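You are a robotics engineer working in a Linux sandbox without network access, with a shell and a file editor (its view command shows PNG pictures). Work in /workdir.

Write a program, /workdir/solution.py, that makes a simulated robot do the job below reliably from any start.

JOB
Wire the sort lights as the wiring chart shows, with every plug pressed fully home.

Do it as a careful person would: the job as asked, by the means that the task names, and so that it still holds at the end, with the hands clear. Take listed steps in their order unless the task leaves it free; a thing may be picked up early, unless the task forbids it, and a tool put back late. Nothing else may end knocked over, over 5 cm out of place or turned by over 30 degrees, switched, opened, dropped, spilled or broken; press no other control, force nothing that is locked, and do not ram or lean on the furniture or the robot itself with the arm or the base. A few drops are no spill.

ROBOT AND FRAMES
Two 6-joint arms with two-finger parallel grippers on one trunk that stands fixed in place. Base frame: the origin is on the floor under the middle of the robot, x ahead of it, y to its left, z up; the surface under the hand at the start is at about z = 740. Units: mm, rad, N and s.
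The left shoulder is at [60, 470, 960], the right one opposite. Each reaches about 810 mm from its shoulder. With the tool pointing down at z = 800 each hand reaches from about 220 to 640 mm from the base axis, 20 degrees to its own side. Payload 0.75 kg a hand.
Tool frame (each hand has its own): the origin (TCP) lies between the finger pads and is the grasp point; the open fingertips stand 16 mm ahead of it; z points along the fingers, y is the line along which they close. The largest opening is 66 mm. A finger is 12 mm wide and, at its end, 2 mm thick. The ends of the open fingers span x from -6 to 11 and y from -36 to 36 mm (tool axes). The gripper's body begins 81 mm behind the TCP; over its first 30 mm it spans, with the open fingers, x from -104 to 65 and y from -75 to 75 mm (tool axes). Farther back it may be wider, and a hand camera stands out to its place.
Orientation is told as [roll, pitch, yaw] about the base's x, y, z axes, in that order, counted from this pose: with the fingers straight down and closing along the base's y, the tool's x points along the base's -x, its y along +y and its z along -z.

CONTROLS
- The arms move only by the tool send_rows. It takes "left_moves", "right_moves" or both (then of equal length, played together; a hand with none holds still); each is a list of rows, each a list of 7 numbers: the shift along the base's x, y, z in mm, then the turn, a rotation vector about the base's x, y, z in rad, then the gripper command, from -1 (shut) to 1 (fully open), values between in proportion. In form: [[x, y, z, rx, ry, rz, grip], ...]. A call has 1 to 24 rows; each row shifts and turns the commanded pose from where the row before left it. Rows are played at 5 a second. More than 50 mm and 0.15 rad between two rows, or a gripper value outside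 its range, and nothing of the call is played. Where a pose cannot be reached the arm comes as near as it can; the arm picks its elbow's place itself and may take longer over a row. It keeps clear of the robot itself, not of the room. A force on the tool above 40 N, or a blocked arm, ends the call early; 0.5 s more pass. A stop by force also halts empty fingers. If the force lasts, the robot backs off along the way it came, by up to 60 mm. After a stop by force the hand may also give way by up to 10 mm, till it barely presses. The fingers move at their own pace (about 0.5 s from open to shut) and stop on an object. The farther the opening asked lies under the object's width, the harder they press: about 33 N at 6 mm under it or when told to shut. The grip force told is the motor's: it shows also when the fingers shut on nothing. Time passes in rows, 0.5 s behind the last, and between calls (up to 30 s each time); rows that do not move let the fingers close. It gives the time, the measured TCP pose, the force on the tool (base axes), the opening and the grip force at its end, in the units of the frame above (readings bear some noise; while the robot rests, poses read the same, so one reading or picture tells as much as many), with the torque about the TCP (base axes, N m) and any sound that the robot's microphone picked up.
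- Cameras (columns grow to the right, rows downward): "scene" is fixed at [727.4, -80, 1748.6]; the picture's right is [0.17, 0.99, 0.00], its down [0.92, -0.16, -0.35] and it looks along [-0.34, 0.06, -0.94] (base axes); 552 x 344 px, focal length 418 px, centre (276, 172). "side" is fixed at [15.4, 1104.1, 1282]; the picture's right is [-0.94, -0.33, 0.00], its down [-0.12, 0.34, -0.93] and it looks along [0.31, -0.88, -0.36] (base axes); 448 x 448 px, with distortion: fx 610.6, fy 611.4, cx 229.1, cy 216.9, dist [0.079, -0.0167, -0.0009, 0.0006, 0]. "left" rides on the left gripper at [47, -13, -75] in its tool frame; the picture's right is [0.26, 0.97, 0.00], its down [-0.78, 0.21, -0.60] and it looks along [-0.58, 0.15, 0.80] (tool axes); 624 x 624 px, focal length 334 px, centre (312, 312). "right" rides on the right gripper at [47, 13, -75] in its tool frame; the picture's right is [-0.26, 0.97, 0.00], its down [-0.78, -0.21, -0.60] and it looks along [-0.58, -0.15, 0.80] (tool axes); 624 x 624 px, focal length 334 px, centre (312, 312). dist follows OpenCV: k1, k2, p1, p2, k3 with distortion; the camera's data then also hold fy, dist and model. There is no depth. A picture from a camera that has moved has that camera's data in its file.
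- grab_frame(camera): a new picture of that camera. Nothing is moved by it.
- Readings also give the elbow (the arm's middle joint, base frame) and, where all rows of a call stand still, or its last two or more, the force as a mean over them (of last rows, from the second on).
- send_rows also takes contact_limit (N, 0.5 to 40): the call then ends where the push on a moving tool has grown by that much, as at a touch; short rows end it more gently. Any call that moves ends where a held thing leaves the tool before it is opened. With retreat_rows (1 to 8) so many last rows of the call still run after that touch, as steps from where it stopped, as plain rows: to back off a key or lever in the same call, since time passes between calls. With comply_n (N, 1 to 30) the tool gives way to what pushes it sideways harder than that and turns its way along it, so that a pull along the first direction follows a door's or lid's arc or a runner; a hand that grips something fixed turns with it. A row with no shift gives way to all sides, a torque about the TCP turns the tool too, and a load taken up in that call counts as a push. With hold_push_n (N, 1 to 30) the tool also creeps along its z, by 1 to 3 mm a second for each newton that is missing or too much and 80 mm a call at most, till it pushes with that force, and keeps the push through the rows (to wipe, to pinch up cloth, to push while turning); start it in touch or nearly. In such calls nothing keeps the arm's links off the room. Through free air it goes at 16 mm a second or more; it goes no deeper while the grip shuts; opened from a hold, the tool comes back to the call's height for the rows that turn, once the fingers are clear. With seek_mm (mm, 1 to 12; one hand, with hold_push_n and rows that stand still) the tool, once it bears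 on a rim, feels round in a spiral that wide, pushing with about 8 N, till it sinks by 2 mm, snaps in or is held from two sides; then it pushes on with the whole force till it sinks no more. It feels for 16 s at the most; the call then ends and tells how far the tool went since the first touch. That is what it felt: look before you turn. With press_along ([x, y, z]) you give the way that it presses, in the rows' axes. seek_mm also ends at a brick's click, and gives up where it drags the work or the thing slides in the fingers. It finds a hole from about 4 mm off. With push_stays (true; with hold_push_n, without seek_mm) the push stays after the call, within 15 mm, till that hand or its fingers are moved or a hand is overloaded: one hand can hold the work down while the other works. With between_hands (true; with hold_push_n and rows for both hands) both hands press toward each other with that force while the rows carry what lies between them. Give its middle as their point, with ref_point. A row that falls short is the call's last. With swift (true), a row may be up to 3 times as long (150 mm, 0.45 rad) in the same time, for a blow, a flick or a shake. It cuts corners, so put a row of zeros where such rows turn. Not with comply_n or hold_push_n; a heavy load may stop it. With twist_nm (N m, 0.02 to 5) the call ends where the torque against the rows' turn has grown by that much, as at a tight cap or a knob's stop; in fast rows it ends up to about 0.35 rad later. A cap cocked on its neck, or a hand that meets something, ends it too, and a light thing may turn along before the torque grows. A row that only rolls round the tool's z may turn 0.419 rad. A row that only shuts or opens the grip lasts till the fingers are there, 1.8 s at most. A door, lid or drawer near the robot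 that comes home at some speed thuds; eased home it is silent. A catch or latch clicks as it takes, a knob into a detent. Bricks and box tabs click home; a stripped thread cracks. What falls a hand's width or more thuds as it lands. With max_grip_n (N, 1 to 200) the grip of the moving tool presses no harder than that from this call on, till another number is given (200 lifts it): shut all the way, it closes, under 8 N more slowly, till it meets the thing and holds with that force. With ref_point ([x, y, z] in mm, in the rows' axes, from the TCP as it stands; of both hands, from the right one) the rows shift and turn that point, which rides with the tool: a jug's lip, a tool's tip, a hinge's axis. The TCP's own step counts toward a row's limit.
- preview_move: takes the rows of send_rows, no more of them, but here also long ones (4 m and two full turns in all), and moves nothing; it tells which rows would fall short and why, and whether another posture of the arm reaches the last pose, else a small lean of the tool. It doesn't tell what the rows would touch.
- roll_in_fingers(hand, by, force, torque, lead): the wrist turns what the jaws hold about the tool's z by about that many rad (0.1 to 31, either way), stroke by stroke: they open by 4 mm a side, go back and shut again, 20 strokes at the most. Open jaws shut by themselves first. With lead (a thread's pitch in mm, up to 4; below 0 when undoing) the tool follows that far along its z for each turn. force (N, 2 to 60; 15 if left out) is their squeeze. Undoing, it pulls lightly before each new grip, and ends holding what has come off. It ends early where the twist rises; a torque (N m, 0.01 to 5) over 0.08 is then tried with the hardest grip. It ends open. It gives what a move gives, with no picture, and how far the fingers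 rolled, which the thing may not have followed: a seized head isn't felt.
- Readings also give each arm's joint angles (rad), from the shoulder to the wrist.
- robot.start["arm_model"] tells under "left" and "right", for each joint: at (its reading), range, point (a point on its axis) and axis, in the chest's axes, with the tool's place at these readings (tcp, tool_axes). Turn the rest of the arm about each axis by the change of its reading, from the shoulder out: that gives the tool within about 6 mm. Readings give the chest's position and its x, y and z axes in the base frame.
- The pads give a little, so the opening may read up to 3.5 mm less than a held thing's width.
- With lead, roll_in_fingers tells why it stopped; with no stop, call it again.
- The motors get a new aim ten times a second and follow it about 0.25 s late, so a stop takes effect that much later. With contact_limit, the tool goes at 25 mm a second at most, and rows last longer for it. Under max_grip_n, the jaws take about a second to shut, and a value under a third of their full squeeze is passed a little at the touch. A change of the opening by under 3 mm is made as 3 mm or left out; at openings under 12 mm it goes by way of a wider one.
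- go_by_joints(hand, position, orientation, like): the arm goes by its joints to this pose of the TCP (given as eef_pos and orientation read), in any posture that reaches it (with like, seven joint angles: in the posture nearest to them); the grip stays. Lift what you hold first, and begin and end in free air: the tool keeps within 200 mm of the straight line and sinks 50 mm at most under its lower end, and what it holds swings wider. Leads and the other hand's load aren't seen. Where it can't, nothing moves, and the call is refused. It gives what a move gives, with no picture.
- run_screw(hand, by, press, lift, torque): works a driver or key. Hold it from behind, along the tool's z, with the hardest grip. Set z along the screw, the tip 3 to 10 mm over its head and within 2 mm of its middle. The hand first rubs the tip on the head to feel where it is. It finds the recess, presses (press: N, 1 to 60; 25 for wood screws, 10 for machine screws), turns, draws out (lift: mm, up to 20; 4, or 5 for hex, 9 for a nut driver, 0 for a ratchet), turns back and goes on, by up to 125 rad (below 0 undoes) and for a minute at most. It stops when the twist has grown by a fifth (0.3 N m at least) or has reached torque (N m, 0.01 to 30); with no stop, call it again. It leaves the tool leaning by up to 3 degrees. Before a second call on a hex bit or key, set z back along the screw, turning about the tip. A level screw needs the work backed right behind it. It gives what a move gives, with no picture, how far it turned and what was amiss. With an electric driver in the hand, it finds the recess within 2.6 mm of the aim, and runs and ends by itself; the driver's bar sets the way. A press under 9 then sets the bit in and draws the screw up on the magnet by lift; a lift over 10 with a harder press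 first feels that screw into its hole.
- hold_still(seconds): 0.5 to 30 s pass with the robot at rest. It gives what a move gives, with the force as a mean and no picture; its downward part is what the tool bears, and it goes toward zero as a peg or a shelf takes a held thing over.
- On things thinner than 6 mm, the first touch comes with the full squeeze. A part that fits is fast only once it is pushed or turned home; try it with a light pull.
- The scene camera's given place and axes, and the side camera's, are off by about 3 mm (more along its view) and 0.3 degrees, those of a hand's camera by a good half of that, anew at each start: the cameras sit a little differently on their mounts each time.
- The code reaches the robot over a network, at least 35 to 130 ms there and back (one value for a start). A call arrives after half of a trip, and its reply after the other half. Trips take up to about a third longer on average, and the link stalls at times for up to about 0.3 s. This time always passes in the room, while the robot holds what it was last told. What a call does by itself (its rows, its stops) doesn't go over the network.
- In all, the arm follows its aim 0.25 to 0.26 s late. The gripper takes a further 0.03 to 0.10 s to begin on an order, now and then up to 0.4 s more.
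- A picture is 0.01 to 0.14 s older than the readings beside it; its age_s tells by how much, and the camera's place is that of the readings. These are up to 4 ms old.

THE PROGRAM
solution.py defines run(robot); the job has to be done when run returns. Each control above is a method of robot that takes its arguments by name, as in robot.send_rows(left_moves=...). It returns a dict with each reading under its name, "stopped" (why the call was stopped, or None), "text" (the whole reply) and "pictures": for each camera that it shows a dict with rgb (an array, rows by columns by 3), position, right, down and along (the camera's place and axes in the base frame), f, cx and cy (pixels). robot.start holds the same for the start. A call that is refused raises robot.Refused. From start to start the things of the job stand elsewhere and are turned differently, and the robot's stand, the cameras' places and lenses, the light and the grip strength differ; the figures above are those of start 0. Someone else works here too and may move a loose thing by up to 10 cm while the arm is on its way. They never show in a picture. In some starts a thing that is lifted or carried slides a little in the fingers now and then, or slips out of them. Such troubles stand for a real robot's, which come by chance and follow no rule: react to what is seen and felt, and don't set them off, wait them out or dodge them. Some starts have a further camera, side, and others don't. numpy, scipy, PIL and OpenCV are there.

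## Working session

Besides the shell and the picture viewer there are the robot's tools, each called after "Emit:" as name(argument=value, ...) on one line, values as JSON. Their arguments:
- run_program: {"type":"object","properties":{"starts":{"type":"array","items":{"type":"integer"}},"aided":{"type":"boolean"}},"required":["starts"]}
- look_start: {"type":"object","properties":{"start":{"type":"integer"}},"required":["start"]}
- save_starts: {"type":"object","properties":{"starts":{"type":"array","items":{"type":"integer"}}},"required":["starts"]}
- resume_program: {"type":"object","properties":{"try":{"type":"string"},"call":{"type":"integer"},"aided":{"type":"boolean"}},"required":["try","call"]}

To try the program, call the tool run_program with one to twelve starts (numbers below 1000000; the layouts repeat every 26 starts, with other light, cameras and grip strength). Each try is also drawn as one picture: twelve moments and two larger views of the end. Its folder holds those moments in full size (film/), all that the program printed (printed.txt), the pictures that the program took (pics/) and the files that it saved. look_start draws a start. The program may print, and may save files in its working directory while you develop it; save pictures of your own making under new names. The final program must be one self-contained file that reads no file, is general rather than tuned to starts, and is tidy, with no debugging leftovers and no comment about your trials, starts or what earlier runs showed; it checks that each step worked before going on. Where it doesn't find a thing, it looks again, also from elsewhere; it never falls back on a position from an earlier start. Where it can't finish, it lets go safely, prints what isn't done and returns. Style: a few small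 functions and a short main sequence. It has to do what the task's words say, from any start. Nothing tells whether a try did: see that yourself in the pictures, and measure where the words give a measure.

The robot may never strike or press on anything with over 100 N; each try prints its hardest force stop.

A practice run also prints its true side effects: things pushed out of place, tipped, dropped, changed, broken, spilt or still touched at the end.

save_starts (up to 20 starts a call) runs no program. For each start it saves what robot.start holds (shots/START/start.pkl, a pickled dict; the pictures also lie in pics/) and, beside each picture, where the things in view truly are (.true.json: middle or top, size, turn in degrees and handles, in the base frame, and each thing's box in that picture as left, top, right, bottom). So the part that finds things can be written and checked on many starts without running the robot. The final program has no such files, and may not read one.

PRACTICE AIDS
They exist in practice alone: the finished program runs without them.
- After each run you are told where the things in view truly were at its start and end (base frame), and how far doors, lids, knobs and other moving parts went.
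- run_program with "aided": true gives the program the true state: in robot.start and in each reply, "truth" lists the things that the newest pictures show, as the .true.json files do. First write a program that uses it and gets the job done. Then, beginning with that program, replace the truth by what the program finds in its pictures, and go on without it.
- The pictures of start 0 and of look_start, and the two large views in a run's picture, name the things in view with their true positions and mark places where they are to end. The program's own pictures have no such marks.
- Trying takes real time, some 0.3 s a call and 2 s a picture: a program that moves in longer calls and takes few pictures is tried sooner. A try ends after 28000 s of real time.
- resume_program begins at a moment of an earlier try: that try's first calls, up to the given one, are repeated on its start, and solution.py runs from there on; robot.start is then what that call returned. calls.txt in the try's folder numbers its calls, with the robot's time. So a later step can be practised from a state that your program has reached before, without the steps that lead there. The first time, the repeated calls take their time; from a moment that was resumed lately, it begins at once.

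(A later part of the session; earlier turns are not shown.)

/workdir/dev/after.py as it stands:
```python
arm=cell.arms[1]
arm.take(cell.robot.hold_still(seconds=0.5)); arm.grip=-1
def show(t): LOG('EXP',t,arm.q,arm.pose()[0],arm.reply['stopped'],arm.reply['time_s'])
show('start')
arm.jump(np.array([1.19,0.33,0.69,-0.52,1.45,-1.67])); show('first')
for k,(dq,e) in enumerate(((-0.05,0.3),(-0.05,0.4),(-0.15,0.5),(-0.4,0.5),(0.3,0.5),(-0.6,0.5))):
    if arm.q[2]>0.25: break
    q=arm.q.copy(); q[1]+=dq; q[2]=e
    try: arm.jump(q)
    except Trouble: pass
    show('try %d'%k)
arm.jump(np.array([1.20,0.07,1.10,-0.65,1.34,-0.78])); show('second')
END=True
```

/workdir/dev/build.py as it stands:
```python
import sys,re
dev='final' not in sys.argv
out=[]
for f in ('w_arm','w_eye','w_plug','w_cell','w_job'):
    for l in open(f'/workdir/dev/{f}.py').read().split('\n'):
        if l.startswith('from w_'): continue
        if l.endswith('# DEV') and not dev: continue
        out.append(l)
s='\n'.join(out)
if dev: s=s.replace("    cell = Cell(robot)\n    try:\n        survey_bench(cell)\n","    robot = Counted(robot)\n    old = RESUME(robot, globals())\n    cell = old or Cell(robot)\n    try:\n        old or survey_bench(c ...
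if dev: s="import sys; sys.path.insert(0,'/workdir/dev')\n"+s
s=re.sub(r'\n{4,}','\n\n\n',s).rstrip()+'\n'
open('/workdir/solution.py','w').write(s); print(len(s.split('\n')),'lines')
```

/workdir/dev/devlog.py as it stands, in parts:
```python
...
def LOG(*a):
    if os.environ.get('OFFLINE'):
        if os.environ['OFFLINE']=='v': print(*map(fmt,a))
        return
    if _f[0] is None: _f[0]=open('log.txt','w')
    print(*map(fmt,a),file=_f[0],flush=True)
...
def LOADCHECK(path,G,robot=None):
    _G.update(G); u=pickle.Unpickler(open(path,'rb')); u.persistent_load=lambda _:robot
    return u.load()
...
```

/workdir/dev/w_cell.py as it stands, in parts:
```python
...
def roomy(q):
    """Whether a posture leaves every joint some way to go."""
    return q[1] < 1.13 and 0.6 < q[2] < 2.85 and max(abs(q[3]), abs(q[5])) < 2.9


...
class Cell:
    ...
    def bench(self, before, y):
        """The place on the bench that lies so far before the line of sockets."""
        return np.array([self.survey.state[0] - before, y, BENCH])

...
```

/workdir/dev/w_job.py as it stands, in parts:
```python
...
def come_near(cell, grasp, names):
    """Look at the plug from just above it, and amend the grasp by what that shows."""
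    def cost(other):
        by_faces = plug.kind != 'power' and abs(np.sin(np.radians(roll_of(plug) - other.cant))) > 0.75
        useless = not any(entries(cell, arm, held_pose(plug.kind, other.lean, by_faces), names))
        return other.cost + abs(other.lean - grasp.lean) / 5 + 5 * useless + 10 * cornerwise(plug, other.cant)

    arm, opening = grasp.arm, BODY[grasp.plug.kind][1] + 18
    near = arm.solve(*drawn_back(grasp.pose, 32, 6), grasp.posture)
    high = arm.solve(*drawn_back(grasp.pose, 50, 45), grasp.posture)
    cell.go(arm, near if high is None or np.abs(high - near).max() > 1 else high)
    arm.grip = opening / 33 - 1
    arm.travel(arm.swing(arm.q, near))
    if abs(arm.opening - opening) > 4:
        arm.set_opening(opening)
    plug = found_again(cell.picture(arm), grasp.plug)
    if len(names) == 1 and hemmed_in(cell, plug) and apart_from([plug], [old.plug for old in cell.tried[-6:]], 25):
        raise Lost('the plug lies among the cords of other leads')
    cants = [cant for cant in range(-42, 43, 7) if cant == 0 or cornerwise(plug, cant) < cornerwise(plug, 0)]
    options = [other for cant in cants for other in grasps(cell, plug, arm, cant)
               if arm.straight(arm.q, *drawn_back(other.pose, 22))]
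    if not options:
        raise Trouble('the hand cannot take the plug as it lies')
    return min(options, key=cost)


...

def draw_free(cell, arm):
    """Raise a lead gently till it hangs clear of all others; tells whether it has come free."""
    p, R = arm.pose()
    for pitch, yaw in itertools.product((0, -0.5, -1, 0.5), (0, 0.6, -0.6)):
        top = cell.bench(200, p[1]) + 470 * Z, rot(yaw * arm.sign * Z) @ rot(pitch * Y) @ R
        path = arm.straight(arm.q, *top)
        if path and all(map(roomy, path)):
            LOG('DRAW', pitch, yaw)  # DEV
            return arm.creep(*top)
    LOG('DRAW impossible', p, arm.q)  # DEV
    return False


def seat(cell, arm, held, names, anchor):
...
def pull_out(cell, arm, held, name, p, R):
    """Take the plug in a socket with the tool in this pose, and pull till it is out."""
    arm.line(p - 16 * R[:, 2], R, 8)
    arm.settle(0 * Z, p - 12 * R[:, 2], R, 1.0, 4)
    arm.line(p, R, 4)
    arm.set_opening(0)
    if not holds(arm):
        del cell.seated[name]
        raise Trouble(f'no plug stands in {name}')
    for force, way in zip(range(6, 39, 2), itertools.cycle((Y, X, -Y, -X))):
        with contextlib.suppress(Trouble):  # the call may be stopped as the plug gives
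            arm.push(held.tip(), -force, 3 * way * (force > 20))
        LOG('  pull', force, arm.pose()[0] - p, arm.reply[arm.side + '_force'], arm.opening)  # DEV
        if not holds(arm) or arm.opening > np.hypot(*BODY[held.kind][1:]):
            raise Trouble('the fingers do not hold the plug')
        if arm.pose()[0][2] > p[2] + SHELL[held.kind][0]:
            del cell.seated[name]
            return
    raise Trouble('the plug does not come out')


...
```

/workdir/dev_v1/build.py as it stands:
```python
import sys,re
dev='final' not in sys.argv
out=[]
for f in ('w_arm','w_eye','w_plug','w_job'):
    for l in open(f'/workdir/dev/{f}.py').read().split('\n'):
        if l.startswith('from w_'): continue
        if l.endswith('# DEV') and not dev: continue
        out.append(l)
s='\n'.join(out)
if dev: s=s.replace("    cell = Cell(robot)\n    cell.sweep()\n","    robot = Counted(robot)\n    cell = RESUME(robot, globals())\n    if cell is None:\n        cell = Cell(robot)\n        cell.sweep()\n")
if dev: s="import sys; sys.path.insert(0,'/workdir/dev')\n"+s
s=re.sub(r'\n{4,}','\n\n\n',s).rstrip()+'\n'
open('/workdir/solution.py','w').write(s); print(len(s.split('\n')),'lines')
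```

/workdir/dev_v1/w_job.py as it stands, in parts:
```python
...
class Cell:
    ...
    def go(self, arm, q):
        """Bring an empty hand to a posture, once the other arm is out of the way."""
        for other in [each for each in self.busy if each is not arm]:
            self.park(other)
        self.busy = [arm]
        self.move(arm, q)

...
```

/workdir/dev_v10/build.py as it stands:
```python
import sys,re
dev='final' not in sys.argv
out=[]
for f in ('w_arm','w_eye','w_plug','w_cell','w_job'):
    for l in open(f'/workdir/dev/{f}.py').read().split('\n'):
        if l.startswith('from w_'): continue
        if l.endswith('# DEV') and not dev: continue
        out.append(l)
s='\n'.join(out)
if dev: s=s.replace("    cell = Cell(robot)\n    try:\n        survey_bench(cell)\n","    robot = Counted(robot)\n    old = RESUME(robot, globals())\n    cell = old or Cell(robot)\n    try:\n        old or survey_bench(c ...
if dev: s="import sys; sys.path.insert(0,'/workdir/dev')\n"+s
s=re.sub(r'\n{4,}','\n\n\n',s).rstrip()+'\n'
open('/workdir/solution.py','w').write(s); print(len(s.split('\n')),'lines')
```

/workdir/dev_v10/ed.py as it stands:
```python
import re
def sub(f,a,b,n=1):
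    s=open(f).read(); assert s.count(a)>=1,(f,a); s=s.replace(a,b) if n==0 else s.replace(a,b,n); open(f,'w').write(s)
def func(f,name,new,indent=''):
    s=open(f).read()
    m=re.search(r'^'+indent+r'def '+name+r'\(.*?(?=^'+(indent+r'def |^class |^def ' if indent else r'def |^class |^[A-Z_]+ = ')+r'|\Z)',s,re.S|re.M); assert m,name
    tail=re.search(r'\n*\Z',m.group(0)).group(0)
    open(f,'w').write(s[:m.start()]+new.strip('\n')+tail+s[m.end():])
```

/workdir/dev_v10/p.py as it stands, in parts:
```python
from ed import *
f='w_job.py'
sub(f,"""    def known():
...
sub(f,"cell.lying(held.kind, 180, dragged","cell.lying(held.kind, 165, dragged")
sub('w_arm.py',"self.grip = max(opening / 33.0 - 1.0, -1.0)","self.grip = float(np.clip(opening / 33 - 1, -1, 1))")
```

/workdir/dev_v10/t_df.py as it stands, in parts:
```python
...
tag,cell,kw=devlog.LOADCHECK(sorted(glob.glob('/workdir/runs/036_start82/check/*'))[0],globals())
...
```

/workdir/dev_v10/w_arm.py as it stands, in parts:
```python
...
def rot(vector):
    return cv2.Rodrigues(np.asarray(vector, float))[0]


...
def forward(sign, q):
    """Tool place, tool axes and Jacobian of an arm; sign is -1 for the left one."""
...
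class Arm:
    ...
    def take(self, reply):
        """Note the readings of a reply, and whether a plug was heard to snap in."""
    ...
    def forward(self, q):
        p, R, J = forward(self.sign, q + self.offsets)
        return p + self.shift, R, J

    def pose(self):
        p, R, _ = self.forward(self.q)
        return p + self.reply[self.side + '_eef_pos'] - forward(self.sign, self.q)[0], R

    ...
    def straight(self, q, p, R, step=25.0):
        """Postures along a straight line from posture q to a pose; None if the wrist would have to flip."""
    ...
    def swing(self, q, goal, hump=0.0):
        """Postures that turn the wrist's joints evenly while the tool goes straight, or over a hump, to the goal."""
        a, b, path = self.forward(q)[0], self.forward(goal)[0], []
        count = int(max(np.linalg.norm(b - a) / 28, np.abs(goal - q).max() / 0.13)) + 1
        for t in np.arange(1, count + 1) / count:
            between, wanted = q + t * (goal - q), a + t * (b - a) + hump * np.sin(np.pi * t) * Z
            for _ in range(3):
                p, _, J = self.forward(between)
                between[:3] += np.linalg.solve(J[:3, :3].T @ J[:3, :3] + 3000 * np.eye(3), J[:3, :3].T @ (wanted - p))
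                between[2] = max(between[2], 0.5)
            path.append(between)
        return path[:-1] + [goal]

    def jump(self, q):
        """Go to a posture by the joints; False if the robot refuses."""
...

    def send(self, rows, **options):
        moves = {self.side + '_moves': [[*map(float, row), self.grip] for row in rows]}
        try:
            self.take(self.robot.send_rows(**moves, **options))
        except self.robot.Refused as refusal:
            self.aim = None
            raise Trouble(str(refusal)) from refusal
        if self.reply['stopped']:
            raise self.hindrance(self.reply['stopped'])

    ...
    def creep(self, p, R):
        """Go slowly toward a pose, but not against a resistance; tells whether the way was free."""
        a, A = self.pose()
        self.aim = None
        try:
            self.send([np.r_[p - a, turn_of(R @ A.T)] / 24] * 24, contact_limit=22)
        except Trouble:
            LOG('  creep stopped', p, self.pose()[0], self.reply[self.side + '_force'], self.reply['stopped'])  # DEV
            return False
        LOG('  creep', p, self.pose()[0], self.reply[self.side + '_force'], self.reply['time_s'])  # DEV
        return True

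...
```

```bash
cd /workdir; cat runs/050_start215/log.txt | cut -c1-200
```

```text
RESUMED 048_start215 380 step
EXP start [1.18 0.67 0.21 -0.39 1.57 -2.57] [352.5 32.9 1208.5] None 461.90
jump right [343.3 -27.6 1250.3] [1.19 0.33 0.69 -0.52 1.45 -1.67] [-0.00 0.34 -0.68 0.00 0.33 -0.19] 463.30
EXP first [1.19 0.67 0.01 -0.52 1.78 -1.86] [343.5 -23.1 1254.6] None 463.30
jump right [345.2 -18.8 1195.2] [1.19 0.62 0.30 -0.52 1.78 -1.86] [0.000 0.097 -0.258 -0.020 0.108 -0.075] 464.60
EXP try 0 [1.19 0.71 0.04 -0.54 1.89 -1.94] [342.0 -26.5 1210.2] None 464.60
jump right [340.9 -29.3 1136.6] [1.19 0.66 0.40 -0.54 1.89 -1.94] [-0.002 -0.010 0.015 0.002 -0.016 0.007] 465.70
EXP try 1 [1.19 0.65 0.41 -0.54 1.87 -1.93] [342.4 -28.7 1137.6] None 465.70
jump right [335.4 -87.5 1252.8] [1.20 0.07 1.10 -0.65 1.34 -0.78] [-0.02 0.56 -1.08 0.03 0.62 -0.37] 467.90
EXP second [1.18 0.63 0.02 -0.62 1.96 -1.15] [338.7 -73.6 1258.0] None 467.90
```

```bash
cd /workdir; cp -r dev dev_v11 2>/dev/null; cd dev; cat > /tmp/e.py <<'E'
from ed import *
func('w_job.py','draw_free','''
def draw_free(cell, arm):
    """Raise a lead gently till it hangs clear of all others; tells whether it has come free."""
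    p, R = arm.pose()
    for inward, pitch, yaw in itertools.product((0, 50, 100), (0, -0.25, -0.5, -1, 0.5), (0, 0.6, -0.6)):
        top = cell.bench(200, p[1] - inward * arm.sign) + 470 * Z, rot(yaw * arm.sign * Z) @ rot(pitch * Y) @ R
        path = arm.straight(arm.q, *top)
        if path and all(map(roomy, path)) and path[-1][2] > 1.05:
            LOG('DRAW', inward, pitch, yaw, path[-1])  # DEV
            return arm.creep(*top)
    LOG('DRAW impossible', p, arm.q)  # DEV
    return False
''')
sub('w_job.py','''    cell.go(arm, near if high is None or np.abs(high - near).max() > 1 else high)
''','''    if high is None or not roomy(high) or np.abs(high - near).max() > 1:
        high = near - [0, 0.08, 0, 0, 0, 0]
    cell.go(arm, high)
''')
sub('w_arm.py','''                between[2] = max(between[2], 0.5)
''','''                between[2] = max(between[2], min(0.8, q[2], goal[2]), 0.5)
''')
sub('w_arm.py','''    def send(self, rows, **options):
''','''    def bend_elbow(self):
        """An elbow that has been drawn straight may lock; it comes back when the stretched arm is raised high."""
        for lift in (0.25, 0.6, 0.1):
            if self.q[2] < 0.3:
                self.jump(np.r_[self.q[0], lift, 0.5, self.q[3:]])
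                self.jump(np.r_[self.q[0], lift - 0.2, 1.1, self.q[3:]])

    def send(self, rows, **options):
''')
E
PYTHONPATH=. python3 /tmp/e.py; cat t_df.py; grep -h -B1 "^DRAW" ../runs/04[0-8]*/log.txt | grep -c follow
```

```text
from k import *
import re,collections,devlog
tag,cell,kw=devlog.LOADCHECK(sorted(glob.glob('/workdir/runs/036_start82/check/*'))[0],globals())
C=collections.Counter()
for f in glob.glob('/workdir/runs/02[67]*/log.txt')+glob.glob('/workdir/runs/03[0267]*/log.txt'):
    L=open(f,errors='ignore').read().split('\n')
    for l in L:
        m=re.match(r'CARRY .*?\[(\S+) \S+ 740',l)
        if m: row=float(m[1])+215
        m=re.match(r'(?:follow|jump) (\w+) (?:\d+ )?\[\S+ \S+ 1000.0\] \[(.*?)\]',l)
        if not m: continue
        arm=cell.arms[m.group(1)=='right']; q=np.array(m.group(2).split(),float); p,R,_=arm.forward(q)
        res=None
        for before,pitch,yaw in itertools.product((200,140),(0,-.5,-1),(0,.6,-.6)):
            path=arm.straight(q,np.array([row-before,p[1],1240]),rot(yaw*arm.sign*Z)@rot(pitch*Y)@R)
            if path and all(map(roomy,path)): res=(before,pitch,yaw,bool(min(abs(x[4]) for x in path)>.2)); break
        C[res]+=1
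for k,v in C.most_common(): print(k,v)
246
```

```bash
cd /workdir; python3 dev/build.py; cd dev; cat k.py; cat > t_df.py <<'E'
from k import *
import re,collections,devlog
tag,cell,kw=devlog.LOADCHECK(sorted(glob.glob('/workdir/runs/048_start215/check/*'))[0],globals())
C=collections.Counter(); old=[]; D=collections.Counter()
for f in glob.glob('/workdir/runs/04[0-8]*/log.txt')+glob.glob('/workdir/runs/03[78]*/log.txt'):
    L=open(f,errors='ignore').read().split('\n')
    for l in L:
        m=re.match(r'CARRY .*?\[(\S+) \S+ 740',l)
        if m: row=float(m[1])+235
        m=re.match(r'(?:follow|jump) (\w+) (?:\d+ )?\[\S+ \S+ 1000.0\] \[(.*?)\]',l)
        if not m: continue
        arm=cell.arms[m.group(1)=='right']; q=np.array(m.group(2).split(),float); p,R,_=arm.forward(q)
        for pitch, yaw in itertools.product((0, -0.5, -1, 0.5), (0, 0.6, -0.6)):
            path=arm.straight(q,np.array([row-200,p[1],1210]),rot(yaw*arm.sign*Z)@rot(pitch*Y)@R)
            if path and all(map(roomy,path)): old.append(path[-1][2]); D[pitch,yaw,bool(min(abs(x[4]) for x in path)>.2)]+=1; break
        res=None
        for inward,pitch,yaw in itertools.product((0,50,100),(0,-.25,-.5,-1,.5),(0,.6,-.6)):
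            path=arm.straight(q,np.array([row-200,p[1]-inward*arm.sign,1210]),rot(yaw*arm.sign*Z)@rot(pitch*Y)@R)
            if path and all(map(roomy,path)) and path[-1][2]>1.05: res=(inward,pitch,yaw,bool(min(abs(x[4]) for x in path)>.2)); break
        C[res]+=1
for k,v in C.most_common(): print(k,v)
print(D); print(np.sort(old)[:60].round(2),len(old))
E
OFFLINE=1 python3 t_df.py
```

```text
1880 lines
import os; os.environ.setdefault('OFFLINE','1')
from w_job import *; import glob,sys,pickle
from plot import sheet
def mk(d): p=Plug(d['kind'],d['place'],d['axes'],d['score']); p.ground=d.get('ground',740.); return p
def ld(f):
    tag,d,kw=pickle.load(open(f,'rb')); v=View.__new__(View); v.__dict__.update(d); v.rgb=cv2.imdecode(d['png'],1).astype(np.float32); v.free=cv2.imdecode(d['freepng'],0); v.masks={}
    return tag,v,{k:(mk(x) if isinstance(x,dict) else [mk(y) for y in x] if isinstance(x,list) else x) for k,x in kw.items()}
def draw(v,kw,size=450,crop=None,label=''):
    im=(255*(v.rgb[:,:,::-1]/255)**.7).astype(np.uint8); x0,y0,w=crop or (0,0,624); k=size/w
    im=cv2.warpAffine(im,np.array([[k,0,-x0*k],[0,k,-y0*k]]),(size,size),flags=cv2.INTER_CUBIC) if k>1 else cv2.resize(im[y0:y0+w,x0:x0+w],(size,size),interpolation=cv2.INTER_AREA)
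    T=lambda u:tuple(int(round(a)) for a in (u-[x0,y0])*k)
    for p in kw.get('plugs',[]):
        a,b=v.project(np.array([p.middle(),p.tip()])); cv2.arrowedLine(im,T(a),T(b),(255,255,0),1,tipLength=.3); cv2.putText(im,'%s%.0f'%(p.kind[0],p.score*100),T(b+[3,12]),0,.45,(0,255,255),1)
    for p in kw.get('plugs',[]):
        for u in trace_cord(v,p): cv2.circle(im,T(u),1,(255,0,0),-1)
    for key,c in (('before',(255,0,255)),('plug',(0,255,0))):
        if key in kw:
            p=kw[key]; P,n,r,m=outline(v,p); P=p.at(P)
            for u in v.project(P)+n*(r*v.f/np.linalg.norm(P-v.place,axis=1))[:,None]: cv2.circle(im,T(u),1,c,-1)
    cv2.putText(im,label,(3,15),0,.5,(0,255,255),1); return im
def files(run,sel):
    fs=sorted(glob.glob(f'/workdir/runs/{run}*/keep/*.pkl')); out=[]
    for a in sel:
        num=lambda f:int(os.path.basename(f)[:3])
        if a[0].isalpha(): out+=[f for f in fs if a in os.path.basename(f)]
        else: lo,hi=map(int,(a.split('-')*2)[:2]); out+=[f for f in fs if lo<=num(f)<=hi]
    return out
if __name__=='__main__':
    a=sys.argv[1:]; cols,size,crop=4,450,None
    while a[0].startswith('-'):
        k=a.pop(0); v=a.pop(0)
        if k=='-c': cols=int(v)
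        if k=='-s': size=int(v)
        if k=='-r': crop=list(map(int,v.split(',')))
    ims=[]
    for f in files(a[0],a[1:]):
        tag,v,kw=ld(f); ims.append(draw(v,kw,size,crop,f.split('/')[-3][:3]+'/'+os.path.basename(f)[:-4]))
    sheet(ims,cols)
(0, 0, 0, True) 183
(0, 0, 0.6, True) 55
(0, -0.25, 0.6, True) 30
(0, -0.25, 0, True) 8
(0, -0.5, 0.6, True) 7
(0, -0.5, 0, True) 5
(0, -1, 0.6, True) 5
(0, 0, -0.6, True) 3
(0, -1, 0, True) 3
(0, 0, 0, False) 2
Counter({(0, 0, True): 225, (0, 0.6, True): 49, (-0.5, 0, True): 10, (-0.5, 0.6, True): 8, (0, -0.6, True): 4, (-1, 0, True): 3, (0, 0, False): 2})
[0.61 0.61 0.62 0.62 0.62 0.63 0.63 0.64 0.64 0.65 0.66 0.67 0.67 0.67
 0.68 0.68 0.68 0.7  0.7  0.72 0.74 0.75 0.75 0.75 0.76 0.76 0.76 0.76
 0.76 0.76 0.79 0.79 0.81 0.83 0.83 0.84 0.84 0.84 0.84 0.84 0.85 0.87
 0.87 0.88 0.9  0.9  0.9  0.9  0.91 0.91 0.91 0.92 0.92 0.94 0.95 0.96
 0.96 0.96 0.96 0.96] 301
```

```bash
cd /workdir/dev; cat > /tmp/e.py <<'E'
from ed import *
func('w_job.py','draw_free','''
def draw_free(cell, arm):
    """Raise a lead gently till it hangs clear of all others; tells whether it has come free."""
    p, R = arm.pose()
    for pitch, yaw in itertools.product((0, -0.25, -0.5, -1, 0.5), (0, 0.6, -0.6)):
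        top = cell.bench(200, p[1]) + 470 * Z, rot(yaw * arm.sign * Z) @ rot(pitch * Y) @ R
        path = arm.straight(arm.q, *top)
        if path and all(map(roomy, path)) and path[-1][2] > 0.92:
            LOG('DRAW', pitch, yaw, path[-1])  # DEV
            return arm.creep(*top)
    LOG('DRAW impossible', p, arm.q)  # DEV
    return False
''')
sub('w_job.py','''    p, R = arm.pose()
    loops = [np.mean''','''    with contextlib.suppress(Trouble):
        arm.bend_elbow()
    p, R = arm.pose()
    loops = [np.mean''')
sub('w_arm.py',"LOG('  creep', p, self.pose()[0],","LOG('  creep', p, self.pose()[0], self.q,")
E
PYTHONPATH=. python3 /tmp/e.py; rm after.py; echo "048_start215 401" > resume.txt; cd ..; python3 dev/build.py; grep -n "bend_elbow" solution.py
```

```text
1882 lines
198:    def bend_elbow(self):
1753:        arm.bend_elbow()
```

Emit:
resume_program(try="048_start215", call=401)

```text
start 215: the program ran to its end; ended at 1124 s after 522 calls; force stops 0; side effects: none; picture: runs/051_start215/film.png
truly, at the start (base frame, mm): power lead middle [327.0, 93.0, 743.0]; power plug middle [385.0, 161.0, 746.0], turned -69.0 degrees; power plug middle [442.0, 128.0, 746.0], turned -64.0 degrees; scanner lead middle [297.0, -39.0, 743.0]; scanner plug middle [398.0, -12.0, 746.0], turned -89.0 degrees; scanner plug middle [399.0, -64.0, 746.0], turned -89.0 degrees; link lead middle [293.0, 311.0, 743.0]; link plug middle [400.0, 301.0, 747.0], turned -109.0 degrees; link plug middle [383.0, 252.0, 747.0], turned -109.0 degrees; link lead middle [347.0, 89.0, 747.0]; link plug middle [457.0, 84.0, 748.0], turned -106.0 degrees; link plug middle [437.0, 32.0, 747.0], turned -104.0 degrees; link lead middle [327.0, -156.0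, 743.0]; link plug middle [432.0, -132.0, 747.0], turned -91.0 degrees; link plug middle [431.0, -184.0, 747.0], turned -91.0 degrees; link lead middle [282.0, -237.0, 743.0]
truly, at the end (base frame, mm): power lead middle [549.0, 205.0, 816.0]; power plug middle [555.0, 142.0, 796.0], turned 90.0 degrees; power plug middle [556.0, 320.0, 797.0], turned -5.0 degrees; scanner lead middle [538.0, 140.0, 804.0]; scanner plug middle [555.0, 92.0, 797.0], turned 90.0 degrees; scanner plug middle [555.0, 230.0, 797.0], turned -91.0 degrees; link lead middle [523.0, -4.0, 869.0]; link plug middle [555.0, 42.0, 794.0], turned 90.0 degrees; link plug middle [555.0, -29.0, 794.0], turned -90.0 degrees; link lead middle [546.0, -59.0, 804.0]; link plug middle [555.0, -72.0, 794.0], turned -91.0 degrees; link plug middle [555.0, -126.0, 793.0], turned 90.0 degrees; link lead middle [599.0, -202.0, 870.0]; link plug middle [555.0, -224.0, 794.0], turned -90.0 degrees; link plug middle [555.0, -170.0, 794.0], turned 90.0 degrees; link lead middle [588.0, -261.0, 868.0]
A OUT - B IN: this hand cannot bring the plug to its socket as it holds it
CONTROLLER OUT - A IN: this hand cannot bring the plug to its socket as it holds it
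All leads are wired and their plugs are home.
```

```bash
cd /workdir; head -20 runs/051_start215/log.txt | cut -c1-200; grep -A1 DRAW runs/051_start215/log.txt
```

```text
RESUMED 048_start215 401 step
CHECK 401 step 497.20
jump right [366.0 32.8 885.1] [1.13 0.79 0.98 -0.34 1.19 -1.82] [-0.002 -0.041 0.023 0.005 -0.008 -0.004] 505.40
  row 0 7 0.00 [0.000 0.000 0.000] [0.000 0.000 0.000]
KEEP 1 look
look [410.4 32.3 747.9] 0.96 ('l', 427, 5, -50, 1.22) ('l', 439, -31, -30, 1.2) ('p', 437, 127, 30, 1.31)
  lying 0.59 751 [-32.   2.  24.] 0.62 751 [-32.   1.  24.] 0.60 751 [-32.   4. 148.] 0.61 751 [-32.   3. 148.]
  lying 0.77 750 [-53.  -3. -13.] 0.77 750 [-53.  -3. -13.] 0.78 752 [-53.  -7.  64.] 0.78 752 [-53.  -7.  64.]
PLAN ['A OUT', 'B IN'] right 56 [435.0 -29.4 750.6] [-31.6 0.7 24.1] 0.62 0.47 [1.05 1.11 0.85 -0.53 1.26 -1.26] 8.17
jump right [402.6 -9.4 844.6] [1.10 0.97 0.82 -0.50 1.42 -1.32] [0.001 -0.003 0.009 -0.002 -0.002 -0.002] 508.00
follow right 2 [411.0 -14.6 790.6] [1.08 1.05 0.85 -0.51 1.32 -1.27] [0.002 0.008 -0.012 -0.000 0.013 -0.006] 509.00
  row 0 2 0.00 [0.000 0.000 0.000] [0.000 0.000 0.000]
  lying 0.40 756 [-32.  23.   0.] 0.58 752 [-32.   3. -27.] 0.64 753 [-32.   4.  50.] 0.63 753 [-32.   4.  50.]
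KEEP 2 near
near 0.64 [434.5 -28.2 753.0] [-32.0 4.3 50.2] was [435.0 -29.4 750.6] [-31.6 0.7 24.1]
CANT 42 50.25 56
follow right 8 [407.2 -31.1 778.3] [1.08 0.76 1.66 -1.40 0.58 0.08] [-0.000 0.006 -0.005 0.011 0.004 -0.009] 512.90
follow right 2 [414.5 -29.1 771.8] [1.06 0.78 1.64 -1.41 0.57 0.08] [-0.002 -0.003 0.001 0.001 -0.000 0.004] 513.90
  settle [-2.05 -0.83 2.71]
  settle [0.19 -0.15 -0.92]
DRAW 0 0.60 [1.19 0.20 1.03 -0.72 1.58 -1.97]
  creep [349.6 -105.6 1210.0] [349.8 -101.2 1214.1] [1.18 0.29 0.86 -0.71 1.70 -2.02] [-0.5, -3.5, -5.9] 552.10
--
DRAW 0 0 [0.64 -0.58 1.85 -0.34 0.98 -2.82]
  creep [349.7 321.7 1210.0] [345.6 311.6 1217.7] [0.64 -0.58 1.83 -0.28 0.97 -2.87] [-4.7, 2.2, -6.9] 675.90
--
DRAW -0.25 0.60 [1.24 0.20 1.19 -0.83 0.88 -2.30]
  creep [350.1 -15.9 1210.0] [352.0 -28.7 1211.4] [1.23 0.24 1.11 -0.73 0.87 -2.36] [-1.2, -1.6, -5.5] 873.60
--
DRAW 0 0.60 [1.17 -0.03 1.34 -0.78 1.33 -2.14]
  creep [349.8 140.9 1210.0] [353.6 123.9 1210.1] [1.14 0.01 1.28 -0.69 1.30 -2.18] [-0.2, 0.8, -5.6] 1001.80
```

```bash
cd /workdir; echo "048_start215 380" > dev/resume.txt; cat > dev/after.py <<'E'
arm=cell.arms[1]
arm.take(cell.robot.hold_still(seconds=0.5)); arm.grip=-1
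def show(t): LOG('EXP',t,arm.q,arm.pose()[0],arm.reply['stopped'],arm.reply['time_s'])
show('start')
for k in range(2):
    arm.jump(np.array([1.19,0.33,0.69,-0.52,1.45,-1.67])); show('first')
    arm.jump(np.array([1.20,0.07,1.10,-0.65,1.34,-0.78])); show('second')
    arm.jump(np.array([1.10,0.72,0.78,-0.71,1.78,-0.21])); show('third')
    if k==0:
        arm.take(cell.robot.hold_still(seconds=8)); show('waited')
    arm.jump(np.array([1.11,0.83,0.97,-0.64,1.34,-0.98])); show('fourth')
    try: arm.bend_elbow()
    except Trouble: pass
    show('bent')
    if k==0: arm.jump(np.array([1.18,0.65,0.25,-0.39,1.57,-2.57])); show('stretched')
END=True
E
```

```text
(no output)
```

Emit:
resume_program(try="048_start215", call=380)

```text
start 215: the program ran to its end; ended at 485 s after 13 calls; force stops 2, the hardest at 40 N; side effects: light lead3 b is still touched; picture: runs/052_start215/film.png
truly, at the start (base frame, mm): power lead middle [327.0, 93.0, 743.0]; power plug middle [385.0, 161.0, 746.0], turned -69.0 degrees; power plug middle [442.0, 128.0, 746.0], turned -64.0 degrees; scanner lead middle [297.0, -39.0, 743.0]; scanner plug middle [398.0, -12.0, 746.0], turned -89.0 degrees; scanner plug middle [399.0, -64.0, 746.0], turned -89.0 degrees; link lead middle [293.0, 311.0, 743.0]; link plug middle [400.0, 301.0, 747.0], turned -109.0 degrees; link plug middle [383.0, 252.0, 747.0], turned -109.0 degrees; link lead middle [347.0, 89.0, 747.0]; link plug middle [457.0, 84.0, 748.0], turned -106.0 degrees; link plug middle [437.0, 32.0, 747.0], turned -104.0 degrees; link lead middle [327.0, -156.0, 743.0]; link plug middle [432.0, -132.0, 747.0], turned -91.0 degrees; link plug middle [431.0, -184.0, 747.0], turned -91.0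 degrees; link lead middle [282.0, -237.0, 743.0]
truly, at the end (base frame, mm): power lead middle [330.0, 93.0, 743.0]; power plug middle [388.0, 166.0, 746.0], turned -63.0 degrees; power plug middle [442.0, 128.0, 746.0], turned -64.0 degrees; scanner lead middle [297.0, -39.0, 743.0]; scanner plug middle [398.0, -12.0, 746.0], turned -89.0 degrees; scanner plug middle [399.0, -64.0, 746.0], turned -89.0 degrees; link lead middle [293.0, 311.0, 743.0]; link plug middle [400.0, 301.0, 747.0], turned -109.0 degrees; link plug middle [383.0, 252.0, 747.0], turned -109.0 degrees; link lead middle [378.0, 23.0, 825.0]; link plug middle [494.0, 33.0, 749.0], turned -5.0 degrees; link plug middle [427.0, -26.0, 937.0], turned -138.0 degrees; link lead middle [599.0, -202.0, 870.0]; link plug middle [555.0, -224.0, 794.0], turned -90.0 degrees; link plug middle [555.0, -170.0, 794.0], turned 90.0 degrees; link lead middle [588.0, -261.0, 868.0]
```

```bash
cd /workdir; cat runs/052_start215/log.txt | cut -c1-260; cat runs/052_start215/printed.txt
```

```text
RESUMED 048_start215 380 step
EXP start [1.18 0.67 0.21 -0.39 1.57 -2.57] [352.5 32.9 1208.5] None 461.90
jump right [343.3 -27.6 1250.3] [1.19 0.33 0.69 -0.52 1.45 -1.67] [-0.00 0.34 -0.68 0.00 0.33 -0.19] 463.30
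EXP first [1.19 0.67 0.01 -0.52 1.78 -1.86] [343.7 -24.4 1254.7] None 463.30
jump right [335.4 -87.5 1252.8] [1.20 0.07 1.10 -0.65 1.34 -0.78] [-0.01 0.55 -1.08 0.01 0.59 -0.37] 464.80
EXP second [1.19 0.62 0.02 -0.64 1.93 -1.15] [338.7 -71.0 1263.5] None 464.80
jump right [402.4 -72.0 1025.7] [1.10 0.72 0.78 -0.71 1.78 -0.21] [-0.00 0.37 -0.76 -0.10 0.33 -0.31] 466.40
EXP third [1.10 1.09 0.02 -0.81 2.11 -0.52] [402.2 -63.5 1034.8] None 466.40
EXP waited [1.09 1.09 0.02 -0.81 2.11 -0.52] [402.2 -63.6 1033.7] None 475.00
jump right [412.9 -15.2 895.7] [1.11 0.83 0.97 -0.64 1.34 -0.98] [-0.01 0.41 -0.95 0.04 0.54 -0.27] 476.30
EXP fourth [1.10 1.24 0.02 -0.60 1.88 -1.25] [414.8 -5.6 928.6] None 476.30
jump right [340.6 -159.4 1306.7] [1.10 0.25 0.50 -0.60 1.88 -1.25] [0.01 0.98 -0.49 -0.06 0.06 -0.08] 477.60
EXP bent [1.10 1.23 0.01 -0.66 1.94 -1.33] [410.9 -18.4 944.2] stopped (right hand): the force on the tool passed its limit at 40 N (the readings are from after the stop); the commanded pose is now the measured one 477.60
REFUSED right [1.10 1.23 0.01 -0.66 1.94 -1.33] [1.18 0.65 0.25 -0.39 1.57 -2.57] [348.5 32.7 1205.1]
EXP stretched [1.10 1.23 0.01 -0.66 1.94 -1.33] [410.9 -18.4 944.2] stopped (right hand): the force on the tool passed its limit at 40 N (the readings are from after the stop); the commanded pose is now the measured one 477.60
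REFUSED right [1.10 1.23 0.01 -0.66 1.94 -1.33] [1.19 0.33 0.69 -0.52 1.45 -1.67] [343.3 -27.6 1250.3]
EXP first [1.10 1.23 0.01 -0.66 1.94 -1.33] [410.9 -18.4 944.2] stopped (right hand): the force on the tool passed its limit at 40 N (the readings are from after the stop); the commanded pose is now the measured one 477.60
jump right [335.4 -87.5 1252.8] [1.20 0.07 1.10 -0.65 1.34 -0.78] [-0.01 0.55 -1.07 0.01 0.61 -0.33] 480.90
EXP second [1.19 0.62 0.03 -0.64 1.95 -1.11] [338.2 -72.3 1259.9] None 480.90
jump right [402.4 -72.0 1025.7] [1.10 0.72 0.78 -0.71 1.78 -0.21] [-0.00 0.37 -0.76 -0.11 0.33 -0.31] 482.50
EXP third [1.10 1.09 0.02 -0.82 2.11 -0.52] [402.3 -63.1 1034.0] None 482.50
jump right [412.9 -15.2 895.7] [1.11 0.83 0.97 -0.64 1.34 -0.98] [-0.01 0.41 -0.95 0.04 0.54 -0.27] 483.80
EXP fourth [1.10 1.24 0.02 -0.60 1.88 -1.25] [414.6 -5.1 928.0] None 483.80
jump right [340.7 -159.3 1306.3] [1.10 0.25 0.50 -0.60 1.88 -1.25] [0.01 0.98 -0.49 -0.07 0.06 -0.07] 485.10
EXP bent [1.10 1.23 0.01 -0.66 1.94 -1.32] [411.3 -18.4 944.2] stopped (right hand): the force on the tool passed its limit at 40 N (the readings are from after the stop); the commanded pose is now the measured one 485.10
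```

```bash
cd /workdir; cat > dev/after.py <<'E'
arm=cell.arms[1]
arm.take(cell.robot.hold_still(seconds=0.5)); arm.grip=-1
def show(t): LOG('EXP',t,arm.q,arm.pose()[0],arm.reply['stopped'],arm.reply['time_s'])
def J(q,t):
    try: arm.jump(np.array(q))
    except Trouble: pass
    show(t)
show('start')
for k in range(4):
    J([1.19,0.33,0.69,-0.52,1.45,-1.67],'first')
    J([1.20,0.07,1.10,-0.65,1.34,-0.78],'second')
    J([1.10,0.72,0.78,-0.71,1.78,-0.21],'third')
    J([1.11-0.2*k,0.83,0.97,-0.64+0.3*k,1.34-0.15*k,-0.98],'fourth')
    for n in range(3):
        if arm.q[2]>0.3: break
        for lift,bend in ((0.2,1.0),(0.5,0.35),(0.7,0.5),(0.4,1.2)):
            J([arm.q[0],lift,bend,0,1.2,arm.q[5]],'  step')
    show('BENT')
    J([1.18,0.65,0.3,-0.39,1.57,-2.57],'stretched')
END=True
E
```

```text
(no output)
```

Emit:
resume_program(try="048_start215", call=380)

```text
start 215: the program ran to its end; ended at 501 s after 29 calls; force stops 1, the hardest at 40 N; side effects: light lead3 b is still touched; picture: runs/053_start215/film.png
truly, at the start (base frame, mm): power lead middle [327.0, 93.0, 743.0]; power plug middle [385.0, 161.0, 746.0], turned -69.0 degrees; power plug middle [442.0, 128.0, 746.0], turned -64.0 degrees; scanner lead middle [297.0, -39.0, 743.0]; scanner plug middle [398.0, -12.0, 746.0], turned -89.0 degrees; scanner plug middle [399.0, -64.0, 746.0], turned -89.0 degrees; link lead middle [293.0, 311.0, 743.0]; link plug middle [400.0, 301.0, 747.0], turned -109.0 degrees; link plug middle [383.0, 252.0, 747.0], turned -109.0 degrees; link lead middle [347.0, 89.0, 747.0]; link plug middle [457.0, 84.0, 748.0], turned -106.0 degrees; link plug middle [437.0, 32.0, 747.0], turned -104.0 degrees; link lead middle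 [327.0, -156.0, 743.0]; link plug middle [432.0, -132.0, 747.0], turned -91.0 degrees; link plug middle [431.0, -184.0, 747.0], turned -91.0 degrees; link lead middle [282.0, -237.0, 743.0]
truly, at the end (base frame, mm): power lead middle [324.0, 94.0, 743.0]; power plug middle [390.0, 166.0, 746.0], turned -61.0 degrees; power plug middle [424.0, 139.0, 746.0], turned -54.0 degrees; scanner lead middle [297.0, -39.0, 743.0]; scanner plug middle [399.0, -12.0, 746.0], turned -89.0 degrees; scanner plug middle [399.0, -64.0, 746.0], turned -89.0 degrees; link lead middle [293.0, 311.0, 743.0]; link plug middle [400.0, 301.0, 747.0], turned -109.0 degrees; link plug middle [383.0, 252.0, 747.0], turned -109.0 degrees; link lead middle [532.0, -67.0, 790.0]; link plug middle [504.0, 64.0, 748.0], turned -15.0 degrees; link plug middle [599.0, -123.0, 846.0], turned 172.0 degrees; link lead middle [599.0, -202.0, 870.0]; link plug middle [555.0, -224.0, 794.0], turned -90.0 degrees; link plug middle [555.0, -170.0, 794.0], turned 90.0 degrees; link lead middle [588.0, -261.0, 868.0]
```

```bash
cd /workdir; grep "EXP\|REFUSED" runs/053_start215/log.txt | cut -c1-160
```

```text
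EXP start [1.18 0.67 0.21 -0.39 1.57 -2.57] [352.5 32.9 1208.5] None 461.90
EXP first [1.19 0.67 0.01 -0.53 1.78 -1.85] [343.3 -24.0 1254.7] None 463.30
EXP second [1.19 0.62 0.02 -0.64 1.94 -1.15] [338.3 -71.5 1263.3] None 464.80
EXP third [1.10 1.09 0.02 -0.82 2.11 -0.53] [402.0 -63.0 1037.2] None 466.40
EXP fourth [1.10 1.24 0.02 -0.60 1.88 -1.25] [414.9 -5.6 928.4] None 467.70
EXP   step [1.13 1.22 0.07 -0.38 1.83 -1.25] [373.7 30.5 910.0] stopped (right hand): the force on the tool passed its limit at 40 N (the readings are from afte
REFUSED right [1.13 1.22 0.07 -0.38 1.83 -1.25] [1.13 0.50 0.35 0.00 1.20 -1.25] [315.0 70.9 1295.0]
EXP   step [1.13 1.22 0.07 -0.38 1.83 -1.25] [373.7 30.5 910.0] stopped (right hand): the force on the tool passed its limit at 40 N (the readings are from afte
EXP   step [1.13 0.95 0.04 0.00 1.47 -1.26] [339.5 119.6 1094.9] None 470.80
EXP   step [1.13 0.95 0.03 0.00 1.84 -1.26] [312.5 60.1 1060.6] None 472.40
EXP   step [1.12 0.69 0.03 -0.01 1.84 -1.26] [295.9 17.1 1206.5] None 473.40
EXP   step [1.12 0.67 0.04 0.00 1.37 -1.27] [319.5 71.5 1284.6] None 474.90
EXP   step [1.12 0.69 0.51 -0.01 1.19 -1.28] [341.6 116.8 1108.3] None 476.20
EXP   step [1.12 0.40 1.20 -0.00 1.21 -1.28] [292.8 10.5 1010.9] None 477.80
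EXP BENT [1.12 0.40 1.20 -0.00 1.21 -1.28] [292.8 10.5 1010.9] None 477.80
REFUSED right [1.12 0.40 1.20 -0.00 1.21 -1.28] [1.18 0.65 0.30 -0.39 1.57 -2.57] [349.2 34.3 1187.9]
EXP stretched [1.12 0.40 1.20 -0.00 1.21 -1.28] [292.8 10.5 1010.9] None 477.80
EXP first [1.19 0.33 0.69 -0.51 1.46 -1.68] [342.7 -28.9 1249.8] None 479.30
EXP second [1.20 0.07 1.10 -0.65 1.35 -0.79] [334.5 -89.8 1254.8] None 480.90
EXP third [1.10 0.72 0.78 -0.71 1.78 -0.21] [401.4 -72.4 1025.1] None 482.50
EXP fourth [0.91 0.83 0.98 -0.34 1.20 -0.98] [463.6 -49.4 859.9] None 484.10
EXP BENT [0.91 0.83 0.98 -0.34 1.20 -0.98] [463.6 -49.4 859.9] None 484.10
EXP stretched [1.18 0.65 0.29 -0.39 1.58 -2.57] [349.4 32.7 1188.4] None 486.80
EXP first [1.19 0.34 0.67 -0.52 1.47 -1.68] [343.2 -28.9 1253.0] None 488.70
EXP second [1.20 0.06 1.10 -0.64 1.34 -0.79] [334.1 -89.4 1254.5] None 490.10
EXP third [1.10 0.72 0.79 -0.71 1.78 -0.21] [401.9 -72.4 1025.4] None 491.70
EXP fourth [0.71 0.83 1.00 -0.05 1.03 -0.98] [522.0 -79.3 850.3] None 493.70
EXP BENT [0.71 0.83 1.00 -0.05 1.03 -0.98] [522.0 -79.3 850.3] None 493.70
REFUSED right [0.71 0.83 1.00 -0.05 1.03 -0.98] [1.18 0.65 0.30 -0.39 1.57 -2.57] [349.2 34.3 1187.9]
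EXP stretched [0.71 0.83 1.00 -0.05 1.03 -0.98] [522.0 -79.3 850.3] None 493.70
EXP first [1.19 0.33 0.67 -0.52 1.46 -1.67] [343.0 -29.5 1255.5] None 495.40
EXP second [1.20 0.06 1.10 -0.65 1.35 -0.78] [333.9 -89.7 1255.1] None 496.80
EXP third [1.10 0.72 0.79 -0.71 1.78 -0.21] [402.6 -72.3 1025.3] None 498.60
EXP fourth [0.51 0.83 1.00 0.26 0.88 -0.99] [589.8 -123.0 861.4] None 501.00
EXP BENT [0.51 0.83 1.00 0.26 0.88 -0.99] [589.8 -123.0 861.4] None 501.00
REFUSED right [0.51 0.83 1.00 0.26 0.88 -0.99] [1.18 0.65 0.30 -0.39 1.57 -2.57] [349.2 34.3 1187.9]
EXP stretched [0.51 0.83 1.00 0.26 0.88 -0.99] [589.8 -123.0 861.4] None 501.00
```

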